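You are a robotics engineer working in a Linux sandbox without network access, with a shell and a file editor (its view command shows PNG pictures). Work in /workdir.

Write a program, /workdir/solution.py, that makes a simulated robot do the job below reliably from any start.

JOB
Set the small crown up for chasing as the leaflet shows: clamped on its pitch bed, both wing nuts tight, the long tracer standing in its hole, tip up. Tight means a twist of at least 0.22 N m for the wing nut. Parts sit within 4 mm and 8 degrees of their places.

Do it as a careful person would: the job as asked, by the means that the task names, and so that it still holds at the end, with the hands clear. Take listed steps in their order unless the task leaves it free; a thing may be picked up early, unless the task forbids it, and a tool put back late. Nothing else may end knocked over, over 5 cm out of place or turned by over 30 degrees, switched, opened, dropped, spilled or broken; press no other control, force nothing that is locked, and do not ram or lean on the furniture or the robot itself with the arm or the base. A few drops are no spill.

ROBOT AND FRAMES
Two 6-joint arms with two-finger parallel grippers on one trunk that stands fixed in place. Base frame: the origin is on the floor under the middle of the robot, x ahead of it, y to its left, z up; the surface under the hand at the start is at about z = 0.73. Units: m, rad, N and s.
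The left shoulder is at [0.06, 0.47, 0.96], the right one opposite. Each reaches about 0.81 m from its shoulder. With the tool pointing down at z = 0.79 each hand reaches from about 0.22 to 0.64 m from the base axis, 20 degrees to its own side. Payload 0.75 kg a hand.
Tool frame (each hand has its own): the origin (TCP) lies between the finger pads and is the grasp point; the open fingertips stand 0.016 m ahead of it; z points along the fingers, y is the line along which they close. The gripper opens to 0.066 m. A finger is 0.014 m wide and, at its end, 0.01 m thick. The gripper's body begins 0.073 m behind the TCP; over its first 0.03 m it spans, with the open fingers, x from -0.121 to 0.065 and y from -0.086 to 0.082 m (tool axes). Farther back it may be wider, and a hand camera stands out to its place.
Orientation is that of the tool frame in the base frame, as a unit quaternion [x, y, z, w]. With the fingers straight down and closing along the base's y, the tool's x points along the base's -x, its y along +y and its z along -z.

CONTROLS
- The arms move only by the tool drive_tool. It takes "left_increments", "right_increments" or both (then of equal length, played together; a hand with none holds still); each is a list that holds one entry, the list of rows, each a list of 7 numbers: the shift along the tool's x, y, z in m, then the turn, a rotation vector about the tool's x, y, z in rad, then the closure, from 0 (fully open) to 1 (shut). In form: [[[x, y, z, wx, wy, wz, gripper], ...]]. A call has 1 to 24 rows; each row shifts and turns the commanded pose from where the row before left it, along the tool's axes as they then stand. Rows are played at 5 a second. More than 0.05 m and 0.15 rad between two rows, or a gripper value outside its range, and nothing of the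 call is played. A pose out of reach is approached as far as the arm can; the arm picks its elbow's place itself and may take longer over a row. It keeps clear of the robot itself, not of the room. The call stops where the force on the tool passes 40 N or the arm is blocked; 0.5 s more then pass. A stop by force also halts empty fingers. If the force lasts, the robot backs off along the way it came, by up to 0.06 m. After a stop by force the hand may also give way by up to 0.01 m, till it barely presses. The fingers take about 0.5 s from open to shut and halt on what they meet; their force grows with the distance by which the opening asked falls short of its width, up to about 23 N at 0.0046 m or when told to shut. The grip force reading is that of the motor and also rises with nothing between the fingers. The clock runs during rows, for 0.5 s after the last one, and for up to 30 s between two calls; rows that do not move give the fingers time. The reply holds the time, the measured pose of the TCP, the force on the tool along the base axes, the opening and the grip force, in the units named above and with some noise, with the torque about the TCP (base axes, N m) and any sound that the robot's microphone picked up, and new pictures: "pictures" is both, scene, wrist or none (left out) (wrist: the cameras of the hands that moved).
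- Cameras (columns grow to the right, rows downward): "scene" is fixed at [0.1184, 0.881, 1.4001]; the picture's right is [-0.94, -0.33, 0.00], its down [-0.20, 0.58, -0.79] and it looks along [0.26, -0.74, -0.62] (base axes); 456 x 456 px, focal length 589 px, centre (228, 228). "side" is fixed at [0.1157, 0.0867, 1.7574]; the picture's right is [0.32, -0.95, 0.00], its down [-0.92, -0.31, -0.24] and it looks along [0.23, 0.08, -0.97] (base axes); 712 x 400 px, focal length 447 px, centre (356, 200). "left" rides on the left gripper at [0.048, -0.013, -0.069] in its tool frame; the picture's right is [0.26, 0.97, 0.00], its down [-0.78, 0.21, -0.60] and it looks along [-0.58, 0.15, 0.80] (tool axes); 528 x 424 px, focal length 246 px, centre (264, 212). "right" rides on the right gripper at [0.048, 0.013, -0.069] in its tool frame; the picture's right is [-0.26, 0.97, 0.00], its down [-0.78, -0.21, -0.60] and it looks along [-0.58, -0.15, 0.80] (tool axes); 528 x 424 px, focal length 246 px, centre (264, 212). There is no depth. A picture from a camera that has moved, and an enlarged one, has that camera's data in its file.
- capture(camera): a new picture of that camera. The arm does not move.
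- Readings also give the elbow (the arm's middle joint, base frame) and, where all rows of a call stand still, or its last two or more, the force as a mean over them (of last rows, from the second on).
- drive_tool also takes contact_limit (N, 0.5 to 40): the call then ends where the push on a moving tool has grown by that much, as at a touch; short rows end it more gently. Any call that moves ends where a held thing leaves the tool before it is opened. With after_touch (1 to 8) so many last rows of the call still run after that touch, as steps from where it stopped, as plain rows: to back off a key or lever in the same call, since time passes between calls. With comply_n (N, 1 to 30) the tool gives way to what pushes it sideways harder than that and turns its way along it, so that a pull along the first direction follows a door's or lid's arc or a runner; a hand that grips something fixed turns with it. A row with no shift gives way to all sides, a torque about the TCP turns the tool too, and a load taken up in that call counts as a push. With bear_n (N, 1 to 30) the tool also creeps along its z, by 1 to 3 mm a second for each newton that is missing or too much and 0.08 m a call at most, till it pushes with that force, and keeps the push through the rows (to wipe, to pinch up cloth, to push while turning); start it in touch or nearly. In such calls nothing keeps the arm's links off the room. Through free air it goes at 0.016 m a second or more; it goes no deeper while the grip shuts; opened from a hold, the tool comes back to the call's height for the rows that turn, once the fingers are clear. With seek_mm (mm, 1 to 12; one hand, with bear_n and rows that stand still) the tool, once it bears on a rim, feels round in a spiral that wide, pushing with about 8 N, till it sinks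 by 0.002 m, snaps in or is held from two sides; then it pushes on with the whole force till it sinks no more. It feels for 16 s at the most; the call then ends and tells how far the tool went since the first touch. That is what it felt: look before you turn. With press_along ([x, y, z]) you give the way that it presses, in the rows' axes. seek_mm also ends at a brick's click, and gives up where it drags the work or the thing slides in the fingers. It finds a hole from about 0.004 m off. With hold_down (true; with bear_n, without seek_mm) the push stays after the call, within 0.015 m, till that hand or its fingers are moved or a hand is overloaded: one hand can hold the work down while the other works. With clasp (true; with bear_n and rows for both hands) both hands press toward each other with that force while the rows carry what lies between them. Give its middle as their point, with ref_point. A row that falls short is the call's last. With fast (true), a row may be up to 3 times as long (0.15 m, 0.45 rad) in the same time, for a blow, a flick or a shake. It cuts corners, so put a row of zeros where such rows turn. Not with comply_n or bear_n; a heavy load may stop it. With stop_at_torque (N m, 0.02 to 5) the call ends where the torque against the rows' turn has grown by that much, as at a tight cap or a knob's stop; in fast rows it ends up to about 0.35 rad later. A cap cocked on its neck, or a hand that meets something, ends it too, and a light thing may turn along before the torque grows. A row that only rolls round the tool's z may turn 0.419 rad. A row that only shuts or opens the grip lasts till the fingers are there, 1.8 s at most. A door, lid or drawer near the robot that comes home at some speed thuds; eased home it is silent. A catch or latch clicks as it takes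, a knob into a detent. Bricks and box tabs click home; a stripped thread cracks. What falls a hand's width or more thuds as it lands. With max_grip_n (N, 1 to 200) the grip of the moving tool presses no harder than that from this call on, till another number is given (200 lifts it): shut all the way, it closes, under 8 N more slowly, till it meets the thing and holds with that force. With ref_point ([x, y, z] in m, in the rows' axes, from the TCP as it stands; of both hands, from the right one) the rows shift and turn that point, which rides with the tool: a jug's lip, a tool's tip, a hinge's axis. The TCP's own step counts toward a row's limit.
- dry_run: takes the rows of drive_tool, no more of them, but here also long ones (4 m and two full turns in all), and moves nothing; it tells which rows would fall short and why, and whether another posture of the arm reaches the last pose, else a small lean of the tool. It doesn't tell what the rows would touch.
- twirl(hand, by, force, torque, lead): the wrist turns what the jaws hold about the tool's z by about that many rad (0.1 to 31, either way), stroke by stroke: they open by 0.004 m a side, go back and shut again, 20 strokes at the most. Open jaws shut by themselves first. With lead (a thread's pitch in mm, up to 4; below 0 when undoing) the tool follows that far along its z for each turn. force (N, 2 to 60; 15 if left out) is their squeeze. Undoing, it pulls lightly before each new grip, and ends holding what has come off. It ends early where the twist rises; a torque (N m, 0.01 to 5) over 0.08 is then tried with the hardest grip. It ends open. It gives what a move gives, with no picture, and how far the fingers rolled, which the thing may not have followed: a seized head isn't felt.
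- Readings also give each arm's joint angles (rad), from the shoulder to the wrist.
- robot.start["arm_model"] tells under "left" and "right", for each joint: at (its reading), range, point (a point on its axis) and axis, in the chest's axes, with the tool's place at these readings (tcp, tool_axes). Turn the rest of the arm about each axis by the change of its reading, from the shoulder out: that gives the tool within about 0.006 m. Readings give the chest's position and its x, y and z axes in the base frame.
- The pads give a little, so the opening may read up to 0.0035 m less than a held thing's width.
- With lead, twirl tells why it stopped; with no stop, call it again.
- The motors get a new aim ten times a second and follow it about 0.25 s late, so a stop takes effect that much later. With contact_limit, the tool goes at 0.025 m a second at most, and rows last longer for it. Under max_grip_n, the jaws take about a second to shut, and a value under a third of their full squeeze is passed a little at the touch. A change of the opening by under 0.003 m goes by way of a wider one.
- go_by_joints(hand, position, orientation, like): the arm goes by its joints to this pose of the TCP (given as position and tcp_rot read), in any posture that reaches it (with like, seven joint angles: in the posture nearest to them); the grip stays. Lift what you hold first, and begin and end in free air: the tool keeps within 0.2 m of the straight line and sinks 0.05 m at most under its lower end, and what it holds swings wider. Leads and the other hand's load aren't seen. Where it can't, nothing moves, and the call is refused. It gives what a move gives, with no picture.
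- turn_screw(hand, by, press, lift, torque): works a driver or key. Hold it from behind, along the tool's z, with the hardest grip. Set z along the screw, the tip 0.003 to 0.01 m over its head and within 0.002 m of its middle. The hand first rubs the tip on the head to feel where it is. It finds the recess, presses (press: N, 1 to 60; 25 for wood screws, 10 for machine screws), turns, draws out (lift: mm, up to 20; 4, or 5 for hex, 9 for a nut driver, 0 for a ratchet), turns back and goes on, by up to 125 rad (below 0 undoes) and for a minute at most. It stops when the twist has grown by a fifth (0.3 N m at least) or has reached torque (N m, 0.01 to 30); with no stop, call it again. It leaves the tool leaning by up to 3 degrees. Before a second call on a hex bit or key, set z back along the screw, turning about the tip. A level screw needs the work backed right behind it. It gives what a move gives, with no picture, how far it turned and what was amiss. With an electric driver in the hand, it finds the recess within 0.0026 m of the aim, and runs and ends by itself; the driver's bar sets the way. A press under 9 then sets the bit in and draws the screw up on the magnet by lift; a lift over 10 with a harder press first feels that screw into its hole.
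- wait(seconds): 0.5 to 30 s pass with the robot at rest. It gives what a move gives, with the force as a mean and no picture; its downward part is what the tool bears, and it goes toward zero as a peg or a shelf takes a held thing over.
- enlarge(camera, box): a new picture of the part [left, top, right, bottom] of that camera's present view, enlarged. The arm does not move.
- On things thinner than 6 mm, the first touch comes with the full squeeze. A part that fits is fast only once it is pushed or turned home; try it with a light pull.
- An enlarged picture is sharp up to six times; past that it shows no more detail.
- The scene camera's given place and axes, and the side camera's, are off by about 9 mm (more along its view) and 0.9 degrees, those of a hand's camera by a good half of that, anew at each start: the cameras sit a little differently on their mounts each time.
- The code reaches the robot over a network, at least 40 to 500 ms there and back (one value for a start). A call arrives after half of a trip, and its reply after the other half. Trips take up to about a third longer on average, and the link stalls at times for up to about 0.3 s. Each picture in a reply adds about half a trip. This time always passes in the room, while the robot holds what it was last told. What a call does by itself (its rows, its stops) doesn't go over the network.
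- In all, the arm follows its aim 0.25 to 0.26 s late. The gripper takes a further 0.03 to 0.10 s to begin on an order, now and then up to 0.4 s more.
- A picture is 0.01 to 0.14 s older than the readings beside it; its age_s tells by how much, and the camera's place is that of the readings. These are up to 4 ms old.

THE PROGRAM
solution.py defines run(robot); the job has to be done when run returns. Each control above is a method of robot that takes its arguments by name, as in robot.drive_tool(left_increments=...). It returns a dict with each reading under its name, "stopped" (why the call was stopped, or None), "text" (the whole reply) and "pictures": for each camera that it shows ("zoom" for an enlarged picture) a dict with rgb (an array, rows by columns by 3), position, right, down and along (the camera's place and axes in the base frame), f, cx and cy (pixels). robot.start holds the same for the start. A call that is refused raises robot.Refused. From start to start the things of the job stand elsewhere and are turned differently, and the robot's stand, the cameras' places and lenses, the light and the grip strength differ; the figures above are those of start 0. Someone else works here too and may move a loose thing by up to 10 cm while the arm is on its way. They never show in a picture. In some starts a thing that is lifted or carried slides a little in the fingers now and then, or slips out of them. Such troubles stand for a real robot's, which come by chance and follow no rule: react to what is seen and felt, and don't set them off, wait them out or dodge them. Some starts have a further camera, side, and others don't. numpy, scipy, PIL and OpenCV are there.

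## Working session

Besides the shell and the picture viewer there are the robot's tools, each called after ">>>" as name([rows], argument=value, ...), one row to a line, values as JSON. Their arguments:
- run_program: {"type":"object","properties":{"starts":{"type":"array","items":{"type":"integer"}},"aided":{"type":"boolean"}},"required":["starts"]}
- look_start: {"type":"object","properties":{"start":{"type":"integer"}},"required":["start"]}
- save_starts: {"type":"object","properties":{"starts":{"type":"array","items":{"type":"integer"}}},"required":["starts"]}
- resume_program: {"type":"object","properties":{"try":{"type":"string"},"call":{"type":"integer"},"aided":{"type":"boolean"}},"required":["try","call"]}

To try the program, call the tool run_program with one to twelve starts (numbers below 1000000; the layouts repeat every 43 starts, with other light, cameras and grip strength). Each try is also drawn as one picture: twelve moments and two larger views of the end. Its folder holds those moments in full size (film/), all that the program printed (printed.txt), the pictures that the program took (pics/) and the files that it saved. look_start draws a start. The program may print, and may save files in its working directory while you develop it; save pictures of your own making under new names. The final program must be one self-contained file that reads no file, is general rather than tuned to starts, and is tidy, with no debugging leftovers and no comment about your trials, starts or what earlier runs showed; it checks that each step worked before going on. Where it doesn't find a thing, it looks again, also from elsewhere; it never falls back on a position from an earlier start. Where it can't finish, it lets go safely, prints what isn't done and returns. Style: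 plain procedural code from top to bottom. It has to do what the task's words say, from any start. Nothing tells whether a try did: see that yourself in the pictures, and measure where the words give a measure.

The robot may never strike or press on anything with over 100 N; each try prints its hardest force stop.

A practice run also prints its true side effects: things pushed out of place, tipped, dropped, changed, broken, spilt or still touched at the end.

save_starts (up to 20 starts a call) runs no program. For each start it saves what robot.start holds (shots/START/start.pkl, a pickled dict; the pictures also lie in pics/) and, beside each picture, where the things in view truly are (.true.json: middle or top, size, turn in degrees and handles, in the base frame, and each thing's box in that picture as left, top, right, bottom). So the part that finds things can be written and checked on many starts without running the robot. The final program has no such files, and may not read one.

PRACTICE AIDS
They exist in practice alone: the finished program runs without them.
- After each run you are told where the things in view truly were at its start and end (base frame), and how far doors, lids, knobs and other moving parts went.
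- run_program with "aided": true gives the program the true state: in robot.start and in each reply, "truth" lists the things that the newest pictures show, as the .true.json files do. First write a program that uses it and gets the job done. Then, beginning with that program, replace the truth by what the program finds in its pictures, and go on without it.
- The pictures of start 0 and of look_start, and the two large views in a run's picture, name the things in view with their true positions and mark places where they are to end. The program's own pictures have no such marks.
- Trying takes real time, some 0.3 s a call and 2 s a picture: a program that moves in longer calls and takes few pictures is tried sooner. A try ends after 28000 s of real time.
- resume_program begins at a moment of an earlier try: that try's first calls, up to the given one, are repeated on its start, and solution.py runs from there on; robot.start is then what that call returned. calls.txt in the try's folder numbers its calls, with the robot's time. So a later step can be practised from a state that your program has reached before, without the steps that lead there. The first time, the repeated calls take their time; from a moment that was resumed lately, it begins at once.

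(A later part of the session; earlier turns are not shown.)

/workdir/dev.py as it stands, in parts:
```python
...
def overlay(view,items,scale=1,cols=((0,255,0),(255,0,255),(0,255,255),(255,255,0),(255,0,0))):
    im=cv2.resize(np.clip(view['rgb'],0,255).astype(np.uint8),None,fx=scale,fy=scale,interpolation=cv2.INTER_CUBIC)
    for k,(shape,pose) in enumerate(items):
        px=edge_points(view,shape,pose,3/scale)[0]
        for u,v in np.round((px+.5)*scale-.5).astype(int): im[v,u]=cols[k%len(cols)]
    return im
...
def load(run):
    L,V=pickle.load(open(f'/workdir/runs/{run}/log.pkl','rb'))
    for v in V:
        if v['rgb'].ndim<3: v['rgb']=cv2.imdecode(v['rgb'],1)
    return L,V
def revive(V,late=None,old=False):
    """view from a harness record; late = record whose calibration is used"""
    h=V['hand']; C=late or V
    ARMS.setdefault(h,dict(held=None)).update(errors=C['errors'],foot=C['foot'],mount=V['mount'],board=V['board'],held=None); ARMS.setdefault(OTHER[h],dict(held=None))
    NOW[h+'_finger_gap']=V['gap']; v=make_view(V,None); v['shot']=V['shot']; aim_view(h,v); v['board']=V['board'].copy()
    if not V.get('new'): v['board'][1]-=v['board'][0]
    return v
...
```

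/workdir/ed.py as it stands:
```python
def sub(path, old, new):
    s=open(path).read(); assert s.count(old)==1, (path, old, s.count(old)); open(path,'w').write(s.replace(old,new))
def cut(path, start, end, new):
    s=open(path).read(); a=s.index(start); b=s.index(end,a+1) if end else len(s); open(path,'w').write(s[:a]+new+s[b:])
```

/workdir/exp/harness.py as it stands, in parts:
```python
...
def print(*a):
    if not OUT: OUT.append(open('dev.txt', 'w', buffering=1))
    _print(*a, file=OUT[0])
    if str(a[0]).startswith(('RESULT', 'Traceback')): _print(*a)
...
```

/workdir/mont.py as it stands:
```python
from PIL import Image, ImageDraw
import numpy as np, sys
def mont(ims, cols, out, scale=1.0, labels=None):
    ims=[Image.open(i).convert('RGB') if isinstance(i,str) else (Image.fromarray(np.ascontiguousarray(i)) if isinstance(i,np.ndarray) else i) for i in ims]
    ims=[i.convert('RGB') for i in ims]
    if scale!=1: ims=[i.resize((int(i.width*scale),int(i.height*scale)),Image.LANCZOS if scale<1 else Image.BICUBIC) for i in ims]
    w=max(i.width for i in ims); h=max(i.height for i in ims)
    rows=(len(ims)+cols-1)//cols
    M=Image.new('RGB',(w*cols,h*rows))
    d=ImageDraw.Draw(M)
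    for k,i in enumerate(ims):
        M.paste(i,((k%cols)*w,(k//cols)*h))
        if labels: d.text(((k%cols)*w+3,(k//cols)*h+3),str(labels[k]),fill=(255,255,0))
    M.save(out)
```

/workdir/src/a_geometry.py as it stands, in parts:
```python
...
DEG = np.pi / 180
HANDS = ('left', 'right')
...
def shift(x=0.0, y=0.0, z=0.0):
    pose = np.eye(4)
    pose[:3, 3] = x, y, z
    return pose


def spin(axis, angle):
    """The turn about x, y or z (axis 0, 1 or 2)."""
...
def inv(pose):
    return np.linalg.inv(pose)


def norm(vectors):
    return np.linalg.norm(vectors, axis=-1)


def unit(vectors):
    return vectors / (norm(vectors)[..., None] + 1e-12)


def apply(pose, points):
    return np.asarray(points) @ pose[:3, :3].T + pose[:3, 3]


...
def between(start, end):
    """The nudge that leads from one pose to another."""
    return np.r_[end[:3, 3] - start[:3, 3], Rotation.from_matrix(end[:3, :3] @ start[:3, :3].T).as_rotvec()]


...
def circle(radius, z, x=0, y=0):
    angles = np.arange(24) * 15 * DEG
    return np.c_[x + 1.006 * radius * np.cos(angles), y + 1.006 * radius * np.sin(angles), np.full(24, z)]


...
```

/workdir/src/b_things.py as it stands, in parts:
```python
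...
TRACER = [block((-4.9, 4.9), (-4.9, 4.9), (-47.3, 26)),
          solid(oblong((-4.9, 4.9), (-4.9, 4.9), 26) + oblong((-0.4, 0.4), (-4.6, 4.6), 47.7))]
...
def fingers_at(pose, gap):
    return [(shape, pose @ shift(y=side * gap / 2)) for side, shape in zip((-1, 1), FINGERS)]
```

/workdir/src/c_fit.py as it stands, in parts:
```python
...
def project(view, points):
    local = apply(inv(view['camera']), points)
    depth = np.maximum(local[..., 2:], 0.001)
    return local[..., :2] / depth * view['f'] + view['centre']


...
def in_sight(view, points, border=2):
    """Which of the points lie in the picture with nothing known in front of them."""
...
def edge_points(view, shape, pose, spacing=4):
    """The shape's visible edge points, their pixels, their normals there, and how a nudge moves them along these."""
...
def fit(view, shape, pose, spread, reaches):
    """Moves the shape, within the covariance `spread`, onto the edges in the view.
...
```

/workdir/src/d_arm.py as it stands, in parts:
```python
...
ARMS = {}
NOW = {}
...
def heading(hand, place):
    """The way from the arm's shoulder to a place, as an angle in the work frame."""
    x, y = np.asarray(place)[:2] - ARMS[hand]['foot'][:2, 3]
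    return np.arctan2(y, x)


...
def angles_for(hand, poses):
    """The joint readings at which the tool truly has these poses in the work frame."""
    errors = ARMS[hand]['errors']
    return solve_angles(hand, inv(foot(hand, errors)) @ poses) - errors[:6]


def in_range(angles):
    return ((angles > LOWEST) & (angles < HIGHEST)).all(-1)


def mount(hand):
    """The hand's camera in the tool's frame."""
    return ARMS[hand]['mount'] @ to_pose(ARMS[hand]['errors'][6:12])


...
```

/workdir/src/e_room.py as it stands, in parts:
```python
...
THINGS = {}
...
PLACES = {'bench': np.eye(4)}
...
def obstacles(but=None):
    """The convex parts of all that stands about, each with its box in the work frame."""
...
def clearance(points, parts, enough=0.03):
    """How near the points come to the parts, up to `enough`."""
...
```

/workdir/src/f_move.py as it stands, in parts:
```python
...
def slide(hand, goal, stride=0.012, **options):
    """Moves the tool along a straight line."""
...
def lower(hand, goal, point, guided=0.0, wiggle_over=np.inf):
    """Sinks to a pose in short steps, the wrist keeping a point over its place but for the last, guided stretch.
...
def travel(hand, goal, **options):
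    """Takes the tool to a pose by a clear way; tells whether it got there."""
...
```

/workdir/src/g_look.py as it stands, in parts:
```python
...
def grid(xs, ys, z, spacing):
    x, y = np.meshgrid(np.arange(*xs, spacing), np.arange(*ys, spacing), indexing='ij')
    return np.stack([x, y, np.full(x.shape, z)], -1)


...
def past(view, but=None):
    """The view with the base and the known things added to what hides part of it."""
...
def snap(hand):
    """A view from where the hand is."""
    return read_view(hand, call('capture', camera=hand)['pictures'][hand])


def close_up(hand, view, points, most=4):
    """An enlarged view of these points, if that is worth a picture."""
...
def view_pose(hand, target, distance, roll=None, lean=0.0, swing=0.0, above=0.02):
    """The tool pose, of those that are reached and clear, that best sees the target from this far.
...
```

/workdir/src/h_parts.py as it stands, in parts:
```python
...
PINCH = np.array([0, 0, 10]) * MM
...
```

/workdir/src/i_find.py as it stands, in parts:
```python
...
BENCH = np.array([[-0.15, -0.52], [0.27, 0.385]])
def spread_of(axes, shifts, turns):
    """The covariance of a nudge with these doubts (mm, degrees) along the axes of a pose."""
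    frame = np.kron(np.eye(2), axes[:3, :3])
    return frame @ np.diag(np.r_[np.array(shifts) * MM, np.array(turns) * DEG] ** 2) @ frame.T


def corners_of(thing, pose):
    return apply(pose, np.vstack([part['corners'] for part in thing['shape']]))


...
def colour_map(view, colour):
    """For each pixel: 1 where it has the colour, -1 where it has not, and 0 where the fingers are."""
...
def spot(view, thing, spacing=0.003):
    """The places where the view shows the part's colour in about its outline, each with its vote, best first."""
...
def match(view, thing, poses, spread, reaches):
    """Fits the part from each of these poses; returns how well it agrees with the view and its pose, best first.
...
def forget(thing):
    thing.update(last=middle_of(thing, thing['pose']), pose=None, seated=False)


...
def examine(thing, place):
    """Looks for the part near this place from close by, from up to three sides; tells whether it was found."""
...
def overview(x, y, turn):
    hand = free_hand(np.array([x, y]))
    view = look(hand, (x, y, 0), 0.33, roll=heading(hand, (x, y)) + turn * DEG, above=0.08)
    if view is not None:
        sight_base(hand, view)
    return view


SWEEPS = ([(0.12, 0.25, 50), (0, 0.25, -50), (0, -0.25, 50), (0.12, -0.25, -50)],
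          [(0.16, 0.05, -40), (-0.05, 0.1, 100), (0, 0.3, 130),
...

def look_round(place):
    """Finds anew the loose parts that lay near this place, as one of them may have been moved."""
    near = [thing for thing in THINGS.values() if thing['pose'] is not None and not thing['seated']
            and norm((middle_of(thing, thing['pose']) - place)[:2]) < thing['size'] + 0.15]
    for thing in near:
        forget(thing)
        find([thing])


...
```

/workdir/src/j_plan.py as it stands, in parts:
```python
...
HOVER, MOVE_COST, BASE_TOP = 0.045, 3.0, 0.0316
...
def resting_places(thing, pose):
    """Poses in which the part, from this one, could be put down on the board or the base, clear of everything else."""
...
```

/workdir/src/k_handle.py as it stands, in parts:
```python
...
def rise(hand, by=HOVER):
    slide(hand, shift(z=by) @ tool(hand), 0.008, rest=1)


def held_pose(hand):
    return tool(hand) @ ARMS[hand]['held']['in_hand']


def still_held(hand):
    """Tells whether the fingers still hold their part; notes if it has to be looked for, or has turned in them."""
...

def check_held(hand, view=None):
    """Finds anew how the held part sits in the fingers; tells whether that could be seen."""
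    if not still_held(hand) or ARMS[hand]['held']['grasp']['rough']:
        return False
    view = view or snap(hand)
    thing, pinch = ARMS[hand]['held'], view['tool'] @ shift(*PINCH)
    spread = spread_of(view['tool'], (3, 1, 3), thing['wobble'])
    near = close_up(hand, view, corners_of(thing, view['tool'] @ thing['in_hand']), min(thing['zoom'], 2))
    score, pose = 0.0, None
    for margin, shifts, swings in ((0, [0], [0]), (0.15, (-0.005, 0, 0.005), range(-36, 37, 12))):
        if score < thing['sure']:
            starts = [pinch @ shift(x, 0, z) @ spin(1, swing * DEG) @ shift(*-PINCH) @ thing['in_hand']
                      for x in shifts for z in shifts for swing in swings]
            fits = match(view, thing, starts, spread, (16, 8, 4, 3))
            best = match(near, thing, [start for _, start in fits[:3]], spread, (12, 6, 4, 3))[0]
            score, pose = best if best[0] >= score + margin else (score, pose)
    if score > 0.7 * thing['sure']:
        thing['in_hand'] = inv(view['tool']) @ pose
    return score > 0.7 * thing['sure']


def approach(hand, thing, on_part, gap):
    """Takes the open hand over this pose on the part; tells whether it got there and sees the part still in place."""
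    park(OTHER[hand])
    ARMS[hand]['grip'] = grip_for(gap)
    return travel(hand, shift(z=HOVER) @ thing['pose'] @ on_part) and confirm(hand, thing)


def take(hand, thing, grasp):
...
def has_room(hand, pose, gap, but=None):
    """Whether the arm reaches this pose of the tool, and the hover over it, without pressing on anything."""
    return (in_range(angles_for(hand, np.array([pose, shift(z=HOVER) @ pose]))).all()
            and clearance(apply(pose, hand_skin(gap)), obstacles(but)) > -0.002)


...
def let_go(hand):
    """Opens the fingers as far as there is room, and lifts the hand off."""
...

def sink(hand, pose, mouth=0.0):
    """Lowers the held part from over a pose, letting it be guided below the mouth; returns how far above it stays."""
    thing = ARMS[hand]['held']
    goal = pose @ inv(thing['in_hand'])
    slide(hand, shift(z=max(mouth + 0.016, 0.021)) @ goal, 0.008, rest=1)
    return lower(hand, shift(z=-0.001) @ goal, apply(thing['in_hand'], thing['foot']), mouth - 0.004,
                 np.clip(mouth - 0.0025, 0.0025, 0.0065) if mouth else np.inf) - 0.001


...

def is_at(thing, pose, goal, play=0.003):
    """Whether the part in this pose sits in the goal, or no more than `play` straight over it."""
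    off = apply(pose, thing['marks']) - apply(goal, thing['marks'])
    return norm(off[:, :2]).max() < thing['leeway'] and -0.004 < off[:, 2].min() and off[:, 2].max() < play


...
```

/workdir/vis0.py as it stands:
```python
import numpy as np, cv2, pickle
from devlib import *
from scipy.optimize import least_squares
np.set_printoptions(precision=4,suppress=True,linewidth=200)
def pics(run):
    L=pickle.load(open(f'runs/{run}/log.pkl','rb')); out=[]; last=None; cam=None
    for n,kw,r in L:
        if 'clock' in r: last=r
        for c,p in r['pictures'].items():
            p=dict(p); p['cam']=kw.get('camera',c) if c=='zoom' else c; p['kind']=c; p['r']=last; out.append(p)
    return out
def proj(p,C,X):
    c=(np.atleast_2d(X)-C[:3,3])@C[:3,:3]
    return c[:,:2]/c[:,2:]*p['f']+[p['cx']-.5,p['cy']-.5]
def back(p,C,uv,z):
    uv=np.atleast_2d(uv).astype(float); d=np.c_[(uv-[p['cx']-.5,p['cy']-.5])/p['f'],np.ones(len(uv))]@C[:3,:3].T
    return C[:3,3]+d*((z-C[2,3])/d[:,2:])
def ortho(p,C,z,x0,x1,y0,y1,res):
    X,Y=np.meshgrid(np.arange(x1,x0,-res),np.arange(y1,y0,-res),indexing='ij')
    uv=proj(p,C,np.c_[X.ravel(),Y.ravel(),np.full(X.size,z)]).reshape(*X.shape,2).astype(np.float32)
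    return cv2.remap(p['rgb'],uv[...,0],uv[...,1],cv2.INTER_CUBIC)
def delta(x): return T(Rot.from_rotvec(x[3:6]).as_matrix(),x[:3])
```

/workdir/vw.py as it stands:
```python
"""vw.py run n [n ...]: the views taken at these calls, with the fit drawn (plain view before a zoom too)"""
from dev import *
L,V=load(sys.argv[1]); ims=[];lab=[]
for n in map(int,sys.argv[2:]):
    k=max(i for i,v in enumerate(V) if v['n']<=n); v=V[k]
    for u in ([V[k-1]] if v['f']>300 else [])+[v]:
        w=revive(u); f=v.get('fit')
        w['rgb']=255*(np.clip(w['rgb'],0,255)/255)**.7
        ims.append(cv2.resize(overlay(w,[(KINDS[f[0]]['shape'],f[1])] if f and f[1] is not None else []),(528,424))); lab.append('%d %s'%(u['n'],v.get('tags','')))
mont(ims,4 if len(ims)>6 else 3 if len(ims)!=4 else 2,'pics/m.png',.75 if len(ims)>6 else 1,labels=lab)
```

```bash
cd /workdir; cat > an72.py <<'E'
from dev import *
L,V=load('050_start170')
a,t,n,_,_=pickle.load(open('runs/050_start170/ck_ready.pkl','rb')); ARMS.update(a); THINGS.clear(); THINGS.update(t); NOW.update(n)
P=np.array([-.101,-.341,.011]); ims=[];lab=[]
th=THINGS['other nut']
for v in V:
    if v['n']>97 or v['f']>300 or v['n']<30: continue
    w=revive(v); px=project(w,P[None])[0]
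    if in_sight(w,P[None])[0]:
        s=spot(w,th)
        print(v['n'],v['hand'],px.round(),w['camera'][:3,3].round(2),[(round(float(a),2),(b*1e3).round()) for a,b in s], v['board'])
        u,vv=px.astype(int); im=np.clip(w['rgb'],0,255).astype(np.uint8); cm=((colour_map(w,'brass')+1)*127).astype(np.uint8)
        im=np.pad(im,((40,40),(40,40),(0,0))); cm=np.pad(cm,40)
        ims.append(cv2.resize(im[vv:vv+80,u:u+80],(320,320),interpolation=cv2.INTER_NEAREST)); lab.append(str(v['n']))
        ims.append(cv2.resize(np.dstack([cm[vv:vv+80,u:u+80]]*3),(320,320),interpolation=cv2.INTER_NEAREST)); lab.append('')
mont(ims,4,'pics/m.png',1,labels=lab)
E
python3 an72.py
```

```text
39 left [117. 323.] [-0.05  0.33  0.32] [] [0.029 0.034 5.062]
```

View /workdir/pics/m.png

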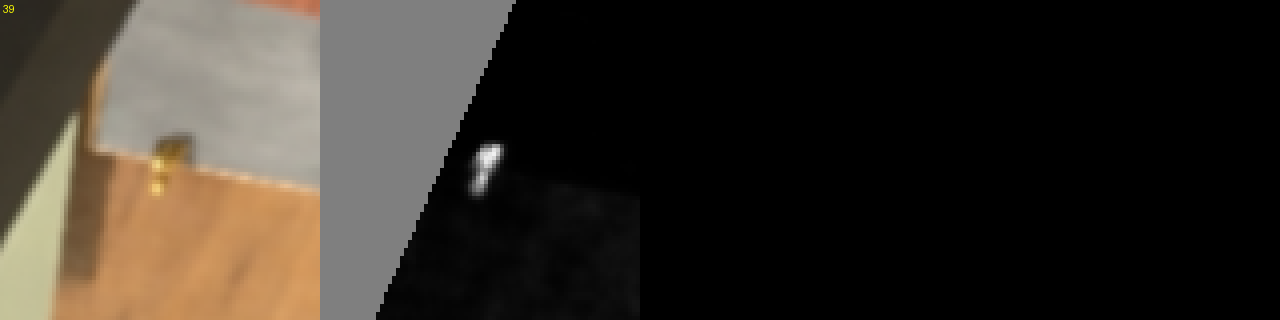

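```bash
cd /workdir; cat > an73.py <<'E'
from dev import *
L,V=load('050_start170')
a,t,n,_,_=pickle.load(open('runs/050_start170/ck_ready.pkl','rb')); ARMS.update(a); THINGS.clear(); THINGS.update(t); NOW.update(n)
P=np.array([-.101,-.341,.011]); ims=[];lab=[]
for v in V:
    if v['n']>97 or v['f']>300 or v['n']<36 or v.get('tags'): continue
    w=revive(v); px=project(w,P[None])[0]
    print(v['n'],v['hand'],px.round(),w['camera'][:3,3].round(2))
    if v['hand']=='right':
        im=np.clip(w['rgb'],0,255).astype(np.uint8).copy(); cv2.circle(im,tuple(int(x) for x in px),14,(255,0,255),2); ims.append(im); lab.append(str(v['n']))
mont(ims,4,'pics/m.png',.6,labels=lab)
E
python3 an73.py
```

```text
37 left [ -69776. -138799.] [0.05 0.2  0.32]
39 left [117. 323.] [-0.05  0.33  0.32]
42 right [344.  -3.] [-0.03 -0.34  0.31]
44 right [ 37. -28.] [ 0.04 -0.2   0.32]
47 left [-947.  -99.] [-0.02  0.31  0.21]
61 right [ -2691. -13183.] [ 0.1  -0.2   0.21]
64 right [ 130. -159.] [-0.02 -0.31  0.21]
67 right [-185. -568.] [ 0.06 -0.27  0.2 ]
71 left [ 33. 253.] [0.09 0.15 0.3 ]
73 left [ -287. -1668.] [-0.09  0.03  0.32]
75 left [ 5738. -6083.] [0.04 0.23 0.32]
78 right [154. 230.] [-0.11 -0.04  0.32]
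80 right [332. -70.] [-0.05 -0.4   0.32]
82 right [ 1027. -1801.] [ 0.1  -0.16  0.3 ]
85 left [362. 326.] [0.16 0.21 0.32]
87 left [-42. 226.] [-0.14  0.24  0.31]
89 left [ 48. 205.] [-0.08  0.06  0.31]
92 right [173. -17.] [-0.13 -0.26  0.32]
94 right [420. 196.] [ 0.17 -0.44  0.32]
96 right [467. 166.] [ 0.16 -0.2   0.32]
```

View /workdir/pics/m.png

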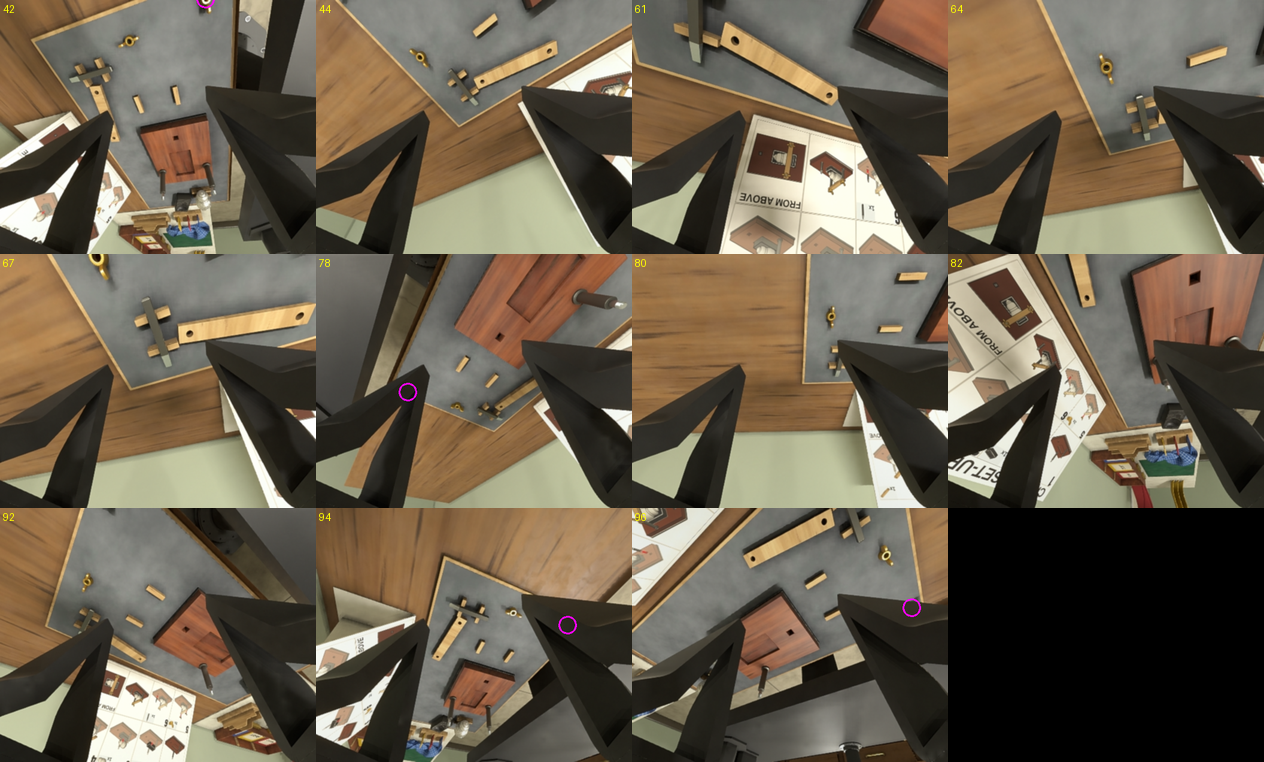

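```bash
cd /workdir; grep -n "" runs/050_start165/dev.txt | sed -n '/#6[3-9][0-9] plan tracer/,$p' | cut -c1-230; grep -n -B8 -A12 "#477  TRAVEL" runs/050_start153/dev.txt | cut -c1-220
```

```text
118:#643 plan tracer ('right', 'g43 w9 l50>40', '[  0.  -85.   58.3] [  0.   0. 180.]', True, 9.7) 1.3s
119:#647  confirm tracer True s0.81 moved [-1.8  1.6 -1.2] [-0.6  0.2 -0.1] T[ 0.3  0.5 -1.3] y-120.0 t90
120:#655   lower 7 [1.8 0.6 0.6] [-0.2 -0.2  0.4] F [-1.7, -1.4, 3.1]
121:#659   held True s0.65 moved [-1.7  0.9 -2. ] [-1.4 -1.8 -0.3] gap 0.0092 at [ -91.1 -178.    49. ] [-144.4   87.8 -172.9] T[ 0.1 -0.1  1. ] y-120.0 t90
122:#661  check_clamp False [([0.367, 0.002, 0.807], -90.0)]
123:#661  put_down BACK
124:#664   held True s0.67 moved [ 0.4 -0.   0. ] [-0.1  0.1  0. ] gap 0.0092 at [ -90.3 -178.    46.7] [-45.4  89.  -75.6] T[-0.1 -0.1  0.7] y-122.0 t88
125:#674   lower 9 [0.5 0.4 3.8] [0.7 0.5 0.1] F [-3.4, -2.5, 5.4]
126:#676 plan tracer ('right', 'g74 w9 l1>0', '[-30.  -85.   36.5] [30. 90.  0.]', False, 18.1) 2.5s
127:#680  confirm tracer True s0.74 moved [0.8 1.4 1.4] [-0.1 -0.2 -1.3] T[0.1 0.9 0.1] y-121.0 t90
128:#689   lower 8 [ 0.2 -0.2  0.5] [-0.3  0.1 -0.1] F [1.0, -0.2, 4.0]
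129:#693   held True s0.78 moved [-1.7  0.   0.4] [3.5 0.3 0. ] gap 0.0092 at [ -90.9 -178.4   47.8] [89.4 82.9 57.9] T[ 2.3 -0.5 -0.2] y-122.0 t90
130:#693  put_down 
131:#696   held True s0.81 moved [-0.6  0.  -0.4] [ 1.6 -2.1 -0.5] gap 0.0092 at [-30.2 -86.9  80.3] [-37.9  87.2 -67.8] T[ 2.  -1.   0.3] y-120.0 t90
132:#707   lower 10 [1.  1.  1.7] [ 0.4 -0.2 -0.4] F [-0.2, 0.1, 7.6]
133:#709 plan tracer ('right', 'g42 w9 l50>40', '[  0.  -85.   58.3] [0. 0. 0.]', True, 7.1) 1.2s
134:#712  confirm tracer True s0.76 moved [-0.1  1.8 -0.1] [-0.2 -0.9 -0.7] T[ 1.1 -0.3 -0.6] y-121.0 t90
135:#719   lower 6 [-0.8 -1.1  0.4] [-0.3 -0.1 -0. ] F [-3.3, -2.8, 3.9]
136:#723   held True s0.83 moved [-0.5  0.2 -0.6] [-1.2  0.5 -1. ] gap 0.0094 at [-30.1 -84.8  78.2] [76.7 88.4 45.9] T[ 2.1  0.1 -0.8] y-121.0 t90
137:#725   sight right True [-0.1 -0.3 -0.  -0.   0.2  0.5]
138:#726   held True s0.69 moved [ 0.3  0.2 -2.2] [1.4 0.5 1.2] gap 0.0094 at [ -3.6 -85.6 105.5] [ 0.2  0.6 -1.7] T[-0.6  0.4  2.7] y-91.0 t1
139:#741   lower 14 [0.9 1.6 3.4] [ 0.3 -1.2  0.3] F [-3.0, -3.0, 6.6]
140:#742   held True s0.49 moved [-2.   0.  -1.9] [  0.2 -37.7   0.1] gap 0.0094 at [  0.1 -83.6  63.5] [  0.6 -38.9  -0.2] T[-1.   0.4  5.6] y-90.0 t1
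141:#745   sight right True [-0.  -0.1 -0.   0.1 -0.1 -0. ]
142:#746   held True s0.43 moved [4.2 0.3 3.3] [ 0.7 35.7 -1.6] gap 0.0094 at [ -5.7 -86.1  99.4] [-0.8 35.9  1.5] T[-1.6 -0.1  0.6] y-90.0 t39
143:#748   sight right True [-0.1 -0.1 -0.  -0.  -0.1  0.1]
144:#748   held True s0.58 moved [-0.5 -0.1 -1.2] [0.7 0.7 1.7] gap 0.0094 at [ -1.6 -84.  105.1] [ 0.7  0.9 -1.7] T[-1.6  0.   1.3] y-91.0 t4
145:#764   lower 15 [0.8 1.1 2.3] [ 0.3 -1.   0.2] F [-2.4, -3.0, 4.6]
146:#765   held True s0.50 moved [-3.3  0.1  3.5] [ -0.5 -39.6   0.6] gap 0.0094 at [  4.8 -83.9  59.2] [  2.5 -40.6  -1.5] T[2.6 1.1 1.3] y-89.0 t2
147:#768   sight right True [ 0. -0. -0. -0.  0. -0.]
148:#769   held FAIL s0.43 moved [0. 0. 0.] [0. 0. 0.] gap 0.0094 at [  0.7 -85.2 105.5] [ 0.1 -0.4  0.4] T[ 2.7  0.8 -1.3] y-89.0 t42
149:#771  check_clamp False [([0.367, 0.002, 0.807], -90.0)]
150:#771  put_down BACK
151:#774   held FAIL s0.43 moved [0. 0. 0.] [0. 0. 0.] gap 0.0094 at [-21.  -84.5 108.8] [58.9 86.1 28. ] T[ 0.2  0.4 -3.2] y-121.0 t131
152:  [775 drive_tool] STOP stopped in row 3 (right hand): the force on the tool passed its limit at 44 N (the readings are from after the stop); the commanded pose is now the measured one
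153:#777   lower 2 [14.   2.5 77. ] [ 1.8 -0.8 -1.2] F [6.4, 3.0, 1.2]
154:  [780 drive_tool] STOP stopped in row 4 (right hand): the force on the tool passed its limit at 43 N (the readings are from after the stop); the commanded pose is now the measured one
155:#780  TRAVEL FAILED right [-19.5 -90.5  89.2] [53.4 87.9 22.7] [0.56 1.17 1.05 1.22 1.94 0.82] 
156:#782   held True s0.42 moved [ 1.4 -0.6 -1.6] [-1.3 44.2 -2.6] gap 0.0094 at [-19.3 -86.5 113.2] [176.   46.4 145.5] T[ 0.8 -1.6 -1.9] y-120.0 t132
157:#786   held True s0.82 moved [-0.  -0.2  0.8] [ 0.7 -2.3  0.3] gap 0.0094 at [ 30.8 -87.   69.5] [-33.   87.  -62.7] T[ 0.9 -1.1 -1.5] y-120.0 t88
158:#792   lower 5 [ 0.4 -0.1  0.4] [ 0.  -0.1 -0. ] F [-5.4, -3.6, 4.4]
159:#794 plan tracer ('right', 'g40 w9 l45>45', '[  0.  -85.   58.3] [0. 0. 0.]', True, 7.2) 1.3s
160:#797  confirm tracer True s0.75 moved [ 0.   0.5 -0.4] [-0.2 -1.  -0.2] T[ 0.2 -0.6 -0.9] y-120.0 t90
161:#805   lower 7 [-0.3 -0.4  0.7] [-0.4 -0.4  0.2] F [-2.5, -1.3, 2.6]
162:#809   held True s0.83 moved [-0.6 -0.1 -0.1] [-0.8 -0.3 -0.8] gap 0.0087 at [ 29.6 -85.4  77.1] [46.  88.6 16.2] T[ 0.7 -0.5 -0.9] y-120.0 t90
163:#811   sight right True [-0.1 -0.  -0.  -0.  -0.1 -0. ]
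164:#812   held True s0.64 moved [-0.1  0.3 -2.7] [1.1 1.5 1.2] gap 0.0087 at [ -3.  -85.7 104.6] [ 0.2  1.7 -1.6] T[-1.   0.3  2.8] y-91.0 t1
165:#827   lower 14 [0.7 0.7 3.2] [-0.  -1.1  0.2] F [-3.8, -5.0, 6.5]
166:#828   held True s0.48 moved [ 0.1  0.  -0.1] [ 0.5  1.2 -0.4] gap 0.0087 at [ -0.4 -84.2  60.5] [-0.6  0.1  0. ] T[-1.4  0.8  2.7] y-89.0 t1
167:#832  confirm tracer True s0.72 moved [ 0.5 -0.5 -0.2] [0.2 0.5 0.3] T[-0.5 -0.5  0.3] y-90.0 t0
168:#832 SEAT tracer right t 1266.0
169:CK tracer call 832
170:RESULT OK calls 833 t 1272.0
88-#458 TIGHTEN other nut True t 635.4
89-CK tight_other_nut call 458
90-#458 plan nut ('right', 'g14 w40 l21>20', '[-120.  -90.    0.] [ 0.  0. 90.]', False, 6.6) 6.4s
91-#463  confirm nut True s0.66 moved [-0.3 -0.1 -0.6] [-0.5  0.   0.2] T[0.3 1.1 0. ] y-39.0 t0
92-#472   lower 8 [-0.7  0.5 -0.7] [-0.2 -0.5  0.1] F [2.3, 0.3, 2.8]
93-#476   held True s0.70 moved [ 0.3 -0.7 -1.2] [ 1.1 -0.6  0.7] gap 0.0396 at [ 182.5 -342.1   41.7] [  1.   -0.8 140.2] T[-0.3 -0.1  0.7] y-40.0 t1
94-#476  put_down 
95-  [477 drive_tool] STOP stopped in row 9 (right hand): the held thing left the tool; the commanded pose is now the measured one
96:#477  TRAVEL FAILED right [-122.9  -90.1   69.3] [   1.3   20.7 -179.3] [ 1.13  0.8   1.2  -0.35  1.06 -1.8 ] 
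97-#477   LOST nut [ 165. -295.   15.]
98-#477   held FAIL s0.70 moved [0. 0. 0.] [0. 0. 0.] gap 0.0001 at [ 167.3 -295.9   75.7] [  5.   12.5 174.9] T[-9.9 24.2 75.3] y-27.0 t0
99-#481  study nut s0.70 [ 175.5 -318.3    0.5] [ -0.    0.7 152.6] T[0.4 0.8 0.4] y-27.0 t0
100-#481 plan nut ('right', 'g137 w3R l16>15', '[-60.  -85.   31.6] [   0.    0. -150.]', False, 9.0) 5.9s
101-#484  confirm nut True s0.65 moved [-0.4 -0.1  0.3] [0.5 0.2 0.1] T[0.1 0.6 0.7] y-27.0 t0
102-#493   lower 8 [ 0.4  0.3 -0.1] [ 0.  -0.3 -0.1] F [2.0, 0.5, 2.2]
103-#495   rough gap 0.0029 T[ 0.3  2.  -1.7] y-18.0 t22
104-#495  put_down 
105-#496   rough gap 0.0029 T[-0.2 -0.6 -2.8] y31.0 t14
106-#505   lower 8 [-0.1 -1.   0.4] [-0.1 -0.1 -0.3] F [0.5, -1.3, 4.2]
107-#512  study nut s0.67 [-62.4 -87.   32. ] [ 0.3 -0.1 30. ] T[ 0.6 -0.1 -0. ] y30.0 t0
108-#512 plan nut ('left', 'g11 w40 l0>0', '[-68.   46.  122.5] [0. 0. 0.]', True, 3.1) 0.0s
```

```bash
cd /workdir; python3 vw.py 050_start165 764 769 774
```

```text
(no output)
```

View /workdir/pics/m.png

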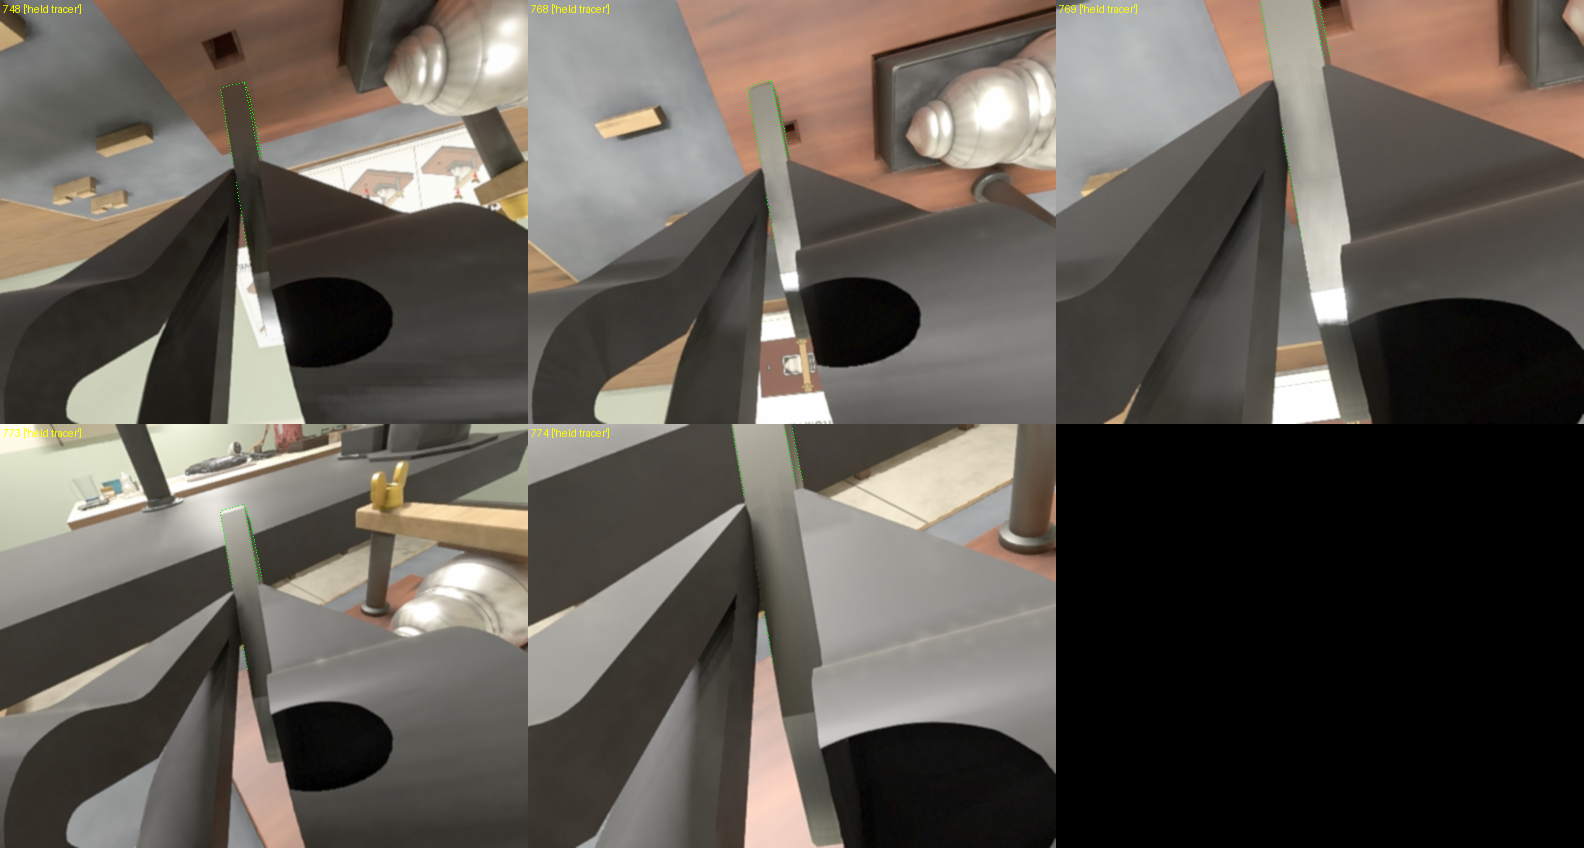

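```bash
cd /workdir; cat > an74.py <<'E'
from dev import *
L,V=load('050_start165')
a,t,n,_,_=pickle.load(open('runs/050_start165/ck_tight_nut.pkl','rb')); ARMS.update(a); THINGS.clear(); THINGS.update(t); NOW.update(n)
th=THINGS['tracer']; th['pose']=None; ims=[];lab=[]
for v in V:
    if v['n'] in (742,765,828) and v['held']:
        w=revive(v); ARMS['right']['held']=th; th['in_hand']=v['held'][1]
        p=w['tool']@th['in_hand']; sp=spread_of(w['tool'],(3,1,3),th['wobble'])
        seen=past(w,th)
        q,sh,_=fit(seen,TRACER,p,sp,(16,8,4,3)); q2,sh2,_=fit(seen,TRACER,q,sp,(12,6,4,3))
        print(v['n'],v['f'],sh,sh2,len(edge_points(seen,TRACER,q2)[0]),between(p,q2))
        f=v['fit'][1]; print(' wide',fit(seen,TRACER,f,sp,(3,))[1],len(edge_points(seen,TRACER,f)[0]))
        seen['rgb']=255*(np.clip(w['rgb'],0,255)/255)**.7
        ims+= [overlay(seen,[(TRACER,q2)],1),overlay(seen,[(TRACER,f)],1)]; lab+=[str(v['n'])]*2
mont(ims,2,'pics/m.png',1,labels=lab)
E
python3 an74.py
```

```text
742 245.8 (np.float64(0.6428417269246524), np.float64(0.005254755557149103)) (np.float64(0.6539569084590192), np.float64(0.005804503571081169)) 34 [ 0.     0.    -0.    -0.014  0.028 -0.011]
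 wide (np.float64(0.5205549285075528), np.float64(0.46305692196974624)) 32
765 245.8 (np.float64(0.632941908075486), np.float64(0.008320350477206036)) (np.float64(0.6214097836893827), np.float64(0.0074572166112736454)) 35 [ 0.     0.    -0.    -0.012  0.028  0.004]
 wide (np.float64(0.5022389348005465), np.float64(0.45856699850183935)) 36
828 245.8 (np.float64(0.7014623732858807), np.float64(0.0017264105768228476)) (np.float64(0.7231390412601153), np.float64(0.0017206689259512825)) 27 [-0.     0.    -0.    -0.011  0.02  -0.002]
 wide (np.float64(0.5231086085608339), np.float64(0.49609581595793834)) 31
```

View /workdir/pics/m.png

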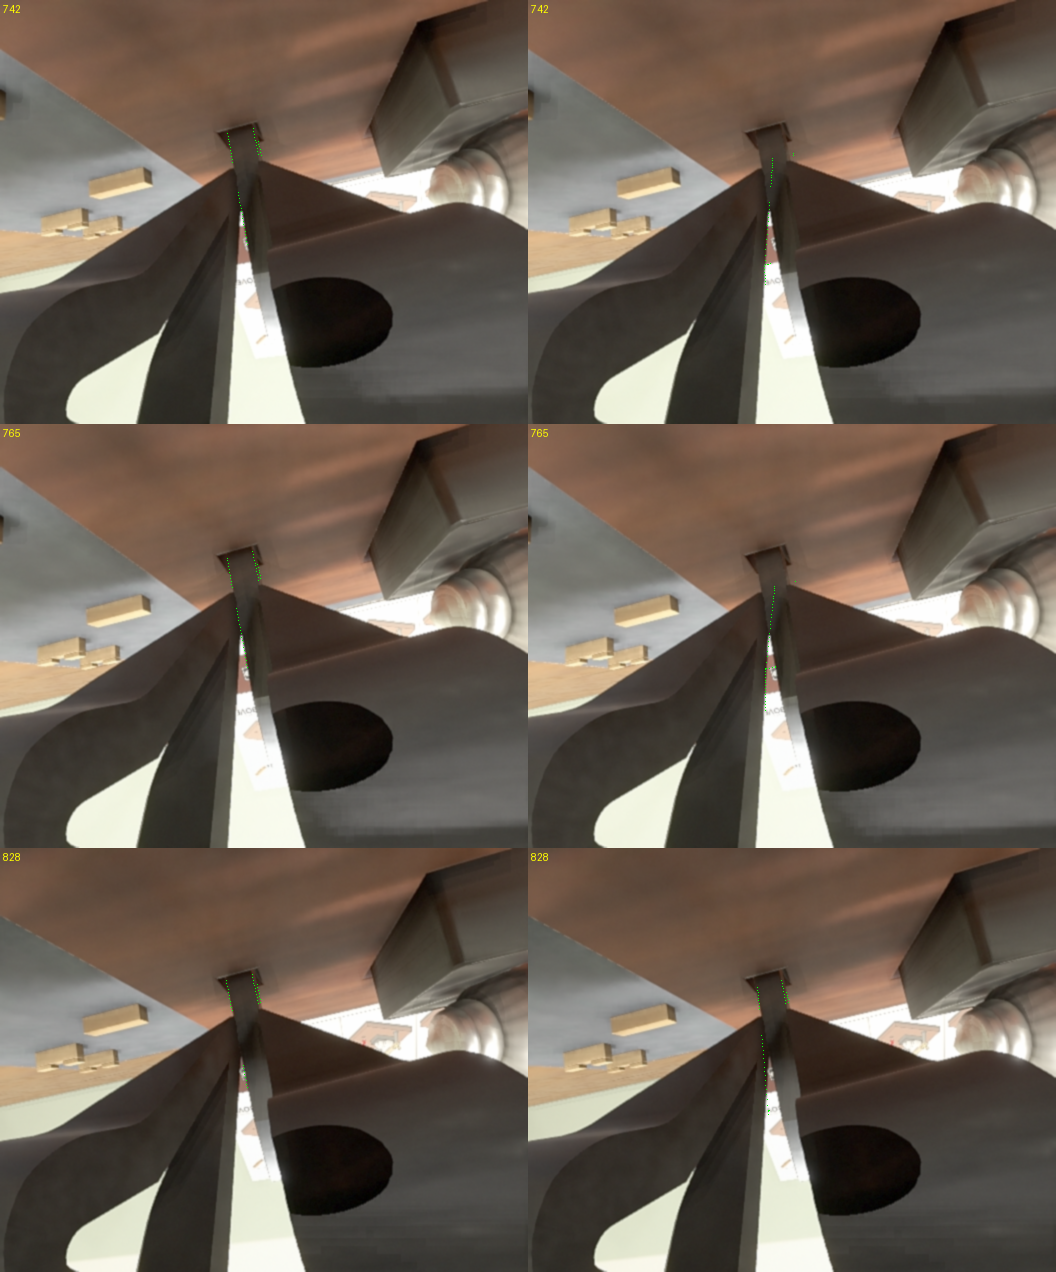

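```bash
cd /workdir; cat > e_.py <<'E'
from ed import *
cut('src/k_handle.py','def check_held(hand, view=None):','def approach','''def check_held(hand, view=None):
    """Finds anew how the held part sits in the fingers; tells whether that could be seen.

    Only if it does not sit as it did are other ways tried, and of these only such as stick in nothing.
    """
    if not still_held(hand) or ARMS[hand]['held']['grasp']['rough']:
        return False
    view = view or snap(hand)
    thing, pinch = ARMS[hand]['held'], view['tool'] @ shift(*PINCH)
    spread, parts = spread_of(view['tool'], (3, 1, 3), thing['wobble']), obstacles()
    score, pose = 0.0, None
    for margin, shifts, swings in ((0, [0], [0]), (0.15, (-0.005, 0, 0.005), range(-36, 37, 12))):
        starts = [pinch @ shift(x, 0, z) @ spin(1, swing * DEG) @ shift(*-PINCH) @ thing['in_hand']
                  for x in shifts for z in shifts for swing in swings]
        starts = [start for _, start in match(view, thing, starts, spread, (16, 8, 4, 3))
                  if not margin or clearance(corners_of(thing, start), parts) > -0.003]
        if starts:
            near = close_up(hand, view, corners_of(thing, starts[0]), min(thing['zoom'], 2))
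            best = match(near, thing, starts[:3], spread, (12, 6, 4, 3))[0]
            score, pose = best if best[0] >= score + margin else (score, pose)
        if score >= thing['sure']:
            break
    if score > 0.7 * thing['sure']:
        thing['in_hand'] = inv(view['tool']) @ pose
    return score > 0.7 * thing['sure']


''')
sub('src/k_handle.py','''    return (in_range(angles_for(hand, np.array([pose, shift(z=HOVER) @ pose]))).all()
''','''    return (pose[2, 2] < -np.cos(67 * DEG) and in_range(angles_for(hand, np.array([pose, shift(z=HOVER) @ pose]))).all()
''')
cut('src/k_handle.py','def sink(hand','def is_at','''def sink(hand, pose, mouth=0.0, sure=True):
    """Lowers the held part from over a pose, letting it be guided below the mouth; returns how far above it stays.

    Unless it is sure how the part sits in the fingers, the whole way is felt in short steps.
    """
    thing = ARMS[hand]['held']
    goal = pose @ inv(thing['in_hand'])
    if sure:
        slide(hand, shift(z=max(mouth + 0.016, 0.021)) @ goal, 0.008, rest=1)
    return lower(hand, shift(z=-0.001) @ goal, apply(thing['in_hand'], thing['foot']), mouth - 0.004,
                 np.clip(mouth - 0.0025, 0.0025, 0.0065) if mouth else np.inf) - 0.001


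def put_down(hand, pose=None):
    """Lays the held part down: in this pose if it can, else where it came from or in the nearest free place."""
    thing = ARMS[hand]['held']
    places = sorted(resting_places(thing, thing['taken']), key=lambda place: norm(between(thing['taken'], place)))
    places = [thing['taken'], *places] if pose is None else [pose, thing['taken'], *places]
    for _ in range(4):
        gap, in_hand = NOW[hand + '_finger_gap'], thing['in_hand']
        pose = next((pose for pose in places if has_room(hand, shift(z=0.003) @ pose @ inv(in_hand), gap)),
                    thing['taken'] @ thing['grasp']['approach'] @ in_hand)
        arrived = travel(hand, shift(z=HOVER) @ pose @ inv(in_hand))
        sure = check_held(hand)
        if not still_held(hand):
            return
        if norm(between(in_hand, thing['in_hand'])[3:]) < 12 * DEG:
            if arrived and sink(hand, pose, sure=sure) < 0.008:
                break
            rise(hand, 0.02)
            places = [place for place in places if norm(place[:3, 3] - pose[:3, 3]) > 0.05]
    else:
        sink(hand, shift(z=-0.1) @ held_pose(hand), sure=False)
    if still_held(hand):
        let_go(hand)
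        thing['pose'] = pose
        if thing['grasp']['rough']:
            forget(thing)


''')
cut('src/i_find.py','SWEEPS = (','def look_round','''def glance():
    """Four views that show most of the bench."""
    views = [overview(*target) for target in ((0.12, 0.25, 50), (0, 0.25, -50), (-0.03, -0.27, 50), (0.12, -0.25, -50))]
    return [view for view in views if view is not None]


def sweep(turn):
    """As many views as it takes to show every place on the bench clearly."""
    plane = apply(PLACES['bench'], grid(*BENCH.T, 0.01, 0.015))
    unseen, views = np.ones(plane.shape[:2]), []
    while unseen.any():
        crowd = unseen * cv2.GaussianBlur(unseen, (0, 0), 6, borderType=cv2.BORDER_CONSTANT)
        target = plane.reshape(-1, 3)[crowd.argmax()]
        unseen[norm(plane - target) < 0.04] = 0
        view = overview(*target[:2], turn)
        if view is not None:
            steep = unit(view['camera'][:3, 3] - plane)[..., 2] > 0.7
            seen = steep & in_sight(view, plane.reshape(-1, 3)).reshape(steep.shape)
            unseen *= 1 - cv2.erode(np.uint8(seen), np.ones((3, 3)))
            views.append(view)
    return views


def find(things):
    """Looks for these parts, first where they were last and then all over the bench; tells whether all were found."""
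    for thing in things:
        if thing['pose'] is None and thing['last'] is not None:
            examine(thing, thing['last'])
    for turn in (None, 0, 90, -90):
        missing = [thing for thing in things if thing['pose'] is None]
        if not missing:
            return True
        views = glance() if turn is None else sweep(turn)
        for thing in missing:
            tried = []
            for _, place in sorted((pair for view in views for pair in spot(view, thing)), key=lambda pair: -pair[0]):
                if thing['pose'] is None and len(tried) < 3 and all(norm(place - other) > 0.05 for other in tried):
                    tried.append(place)
                    examine(thing, place)
    return all(thing['pose'] is not None for thing in things)


''')
E
python3 e_.py; awk 'length>120{print FILENAME": "FNR}' src/*.py
cat > an75.py <<'E'
import dev
from dev import *
import time
seen=set(); ims=[];lab=[]
for run in sorted(glob.glob('runs/0[45]*_start*/ck_ready.pkl'))[::-1]:
    a,t,n,_,_=pickle.load(open(run,'rb'))
    key=tuple((a['left']['foot'][:2,3]/.05).round())
    if key in seen: continue
    seen.add(key)
    ARMS.update(a); THINGS.clear(); THINGS.update(t); NOW.update(n); NOW['left_finger_gap']=NOW['right_finger_gap']=.066
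    for th in THINGS.values(): th['pose']=None
    def fake(x,y,turn):
        hand=min(HANDS,key=lambda h:norm(ARMS[h]['foot'][:2,3]-(x,y)))
        p=view_pose(hand,np.array([x,y,0.]),.33,roll=heading(hand,(x,y))+turn*DEG,above=.08)
        if p is None: fake.none+=1; return None
        return dict(camera=p@mount(hand),f=246,centre=np.array([264,212]),rgb=np.zeros((424,528,3)),hiding=fingers_at(p,.066))
    dev.overview=fake; out=[]
    plane=grid(*BENCH.T,.01,.005)
    for turn in (None,0,90,-90):
        fake.none=0; vs=dev.glance() if turn is None else dev.sweep(turn)
        c=sum(in_sight(v,plane.reshape(-1,3),12).reshape(plane.shape[:2])&(unit(v['camera'][:3,3]-plane)[...,2]>.6) for v in vs)
        out.append((len(vs),fake.none,round(float((c==0).mean()),3)))
        if turn is None:
            im=np.uint8(np.dstack([np.minimum(c,3)*80]*3)); cv2.rectangle(im,(30,0),(178,74),(255,0,0)); ims.append(cv2.resize(im,None,fx=2,fy=2,interpolation=0)); lab.append(str(key))
    print(run[5:18],ARMS['left']['foot'][:2,3].round(2),out)
mont(ims,4,'pics/m.png',1,labels=lab)
E
python3 an75.py
```

```text
050_start171/ [-0.39  0.51] [(4, 0, 0.107), (14, 0, 0.0), (11, 0, 0.0), (12, 0, 0.0)]
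050_start170/ [-0.33  0.43] [(4, 0, 0.119), (11, 6, 0.015), (11, 3, 0.0), (15, 0, 0.0)]
050_start169/ [-0.38  0.46] [(4, 0, 0.102), (13, 0, 0.004), (13, 0, 0.0), (13, 0, 0.0)]
050_start168/ [-0.4   0.56] [(4, 0, 0.104), (13, 0, 0.0), (11, 0, 0.0), (14, 0, 0.0)]
050_start167/ [-0.3   0.49] [(4, 0, 0.12), (13, 8, 0.014), (13, 1, 0.0), (15, 1, 0.0)]
050_start165/ [-0.23  0.51] [(4, 0, 0.114), (12, 4, 0.007), (12, 0, 0.0), (14, 0, 0.0)]
050_start160/ [-0.35  0.37] [(4, 0, 0.099), (12, 0, 0.004), (12, 0, 0.0), (13, 0, 0.0)]
050_start159/ [-0.37  0.51] [(4, 0, 0.118), (15, 0, 0.0), (12, 0, 0.0), (13, 0, 0.0)]
050_start153/ [-0.42  0.35] [(4, 0, 0.133), (15, 3, 0.0), (13, 1, 0.0), (12, 0, 0.0)]
048_start95/c [-0.36  0.53] [(4, 0, 0.139), (15, 0, 0.0), (13, 0, 0.0), (14, 0, 0.0)]
048_start92/c [-0.36  0.4 ] [(4, 0, 0.112), (14, 0, 0.0), (13, 0, 0.0), (12, 0, 0.0)]
048_start63/c [-0.4   0.39] [(4, 0, 0.131), (12, 2, 0.002), (13, 0, 0.0), (12, 0, 0.0)]
048_start115/ [-0.3  0.4] [(4, 0, 0.13), (12, 9, 0.019), (12, 2, 0.0), (14, 0, 0.0)]
048_start113/ [-0.3   0.46] [(4, 0, 0.121), (12, 1, 0.005), (12, 1, 0.0), (14, 1, 0.0)]
048_start100/ [-0.32  0.25] [(4, 0, 0.111), (11, 3, 0.004), (12, 0, 0.0), (13, 1, 0.003)]
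042_start77/c [-0.28  0.57] [(4, 0, 0.103), (10, 9, 0.015), (13, 0, 0.0), (15, 3, 0.0)]
```

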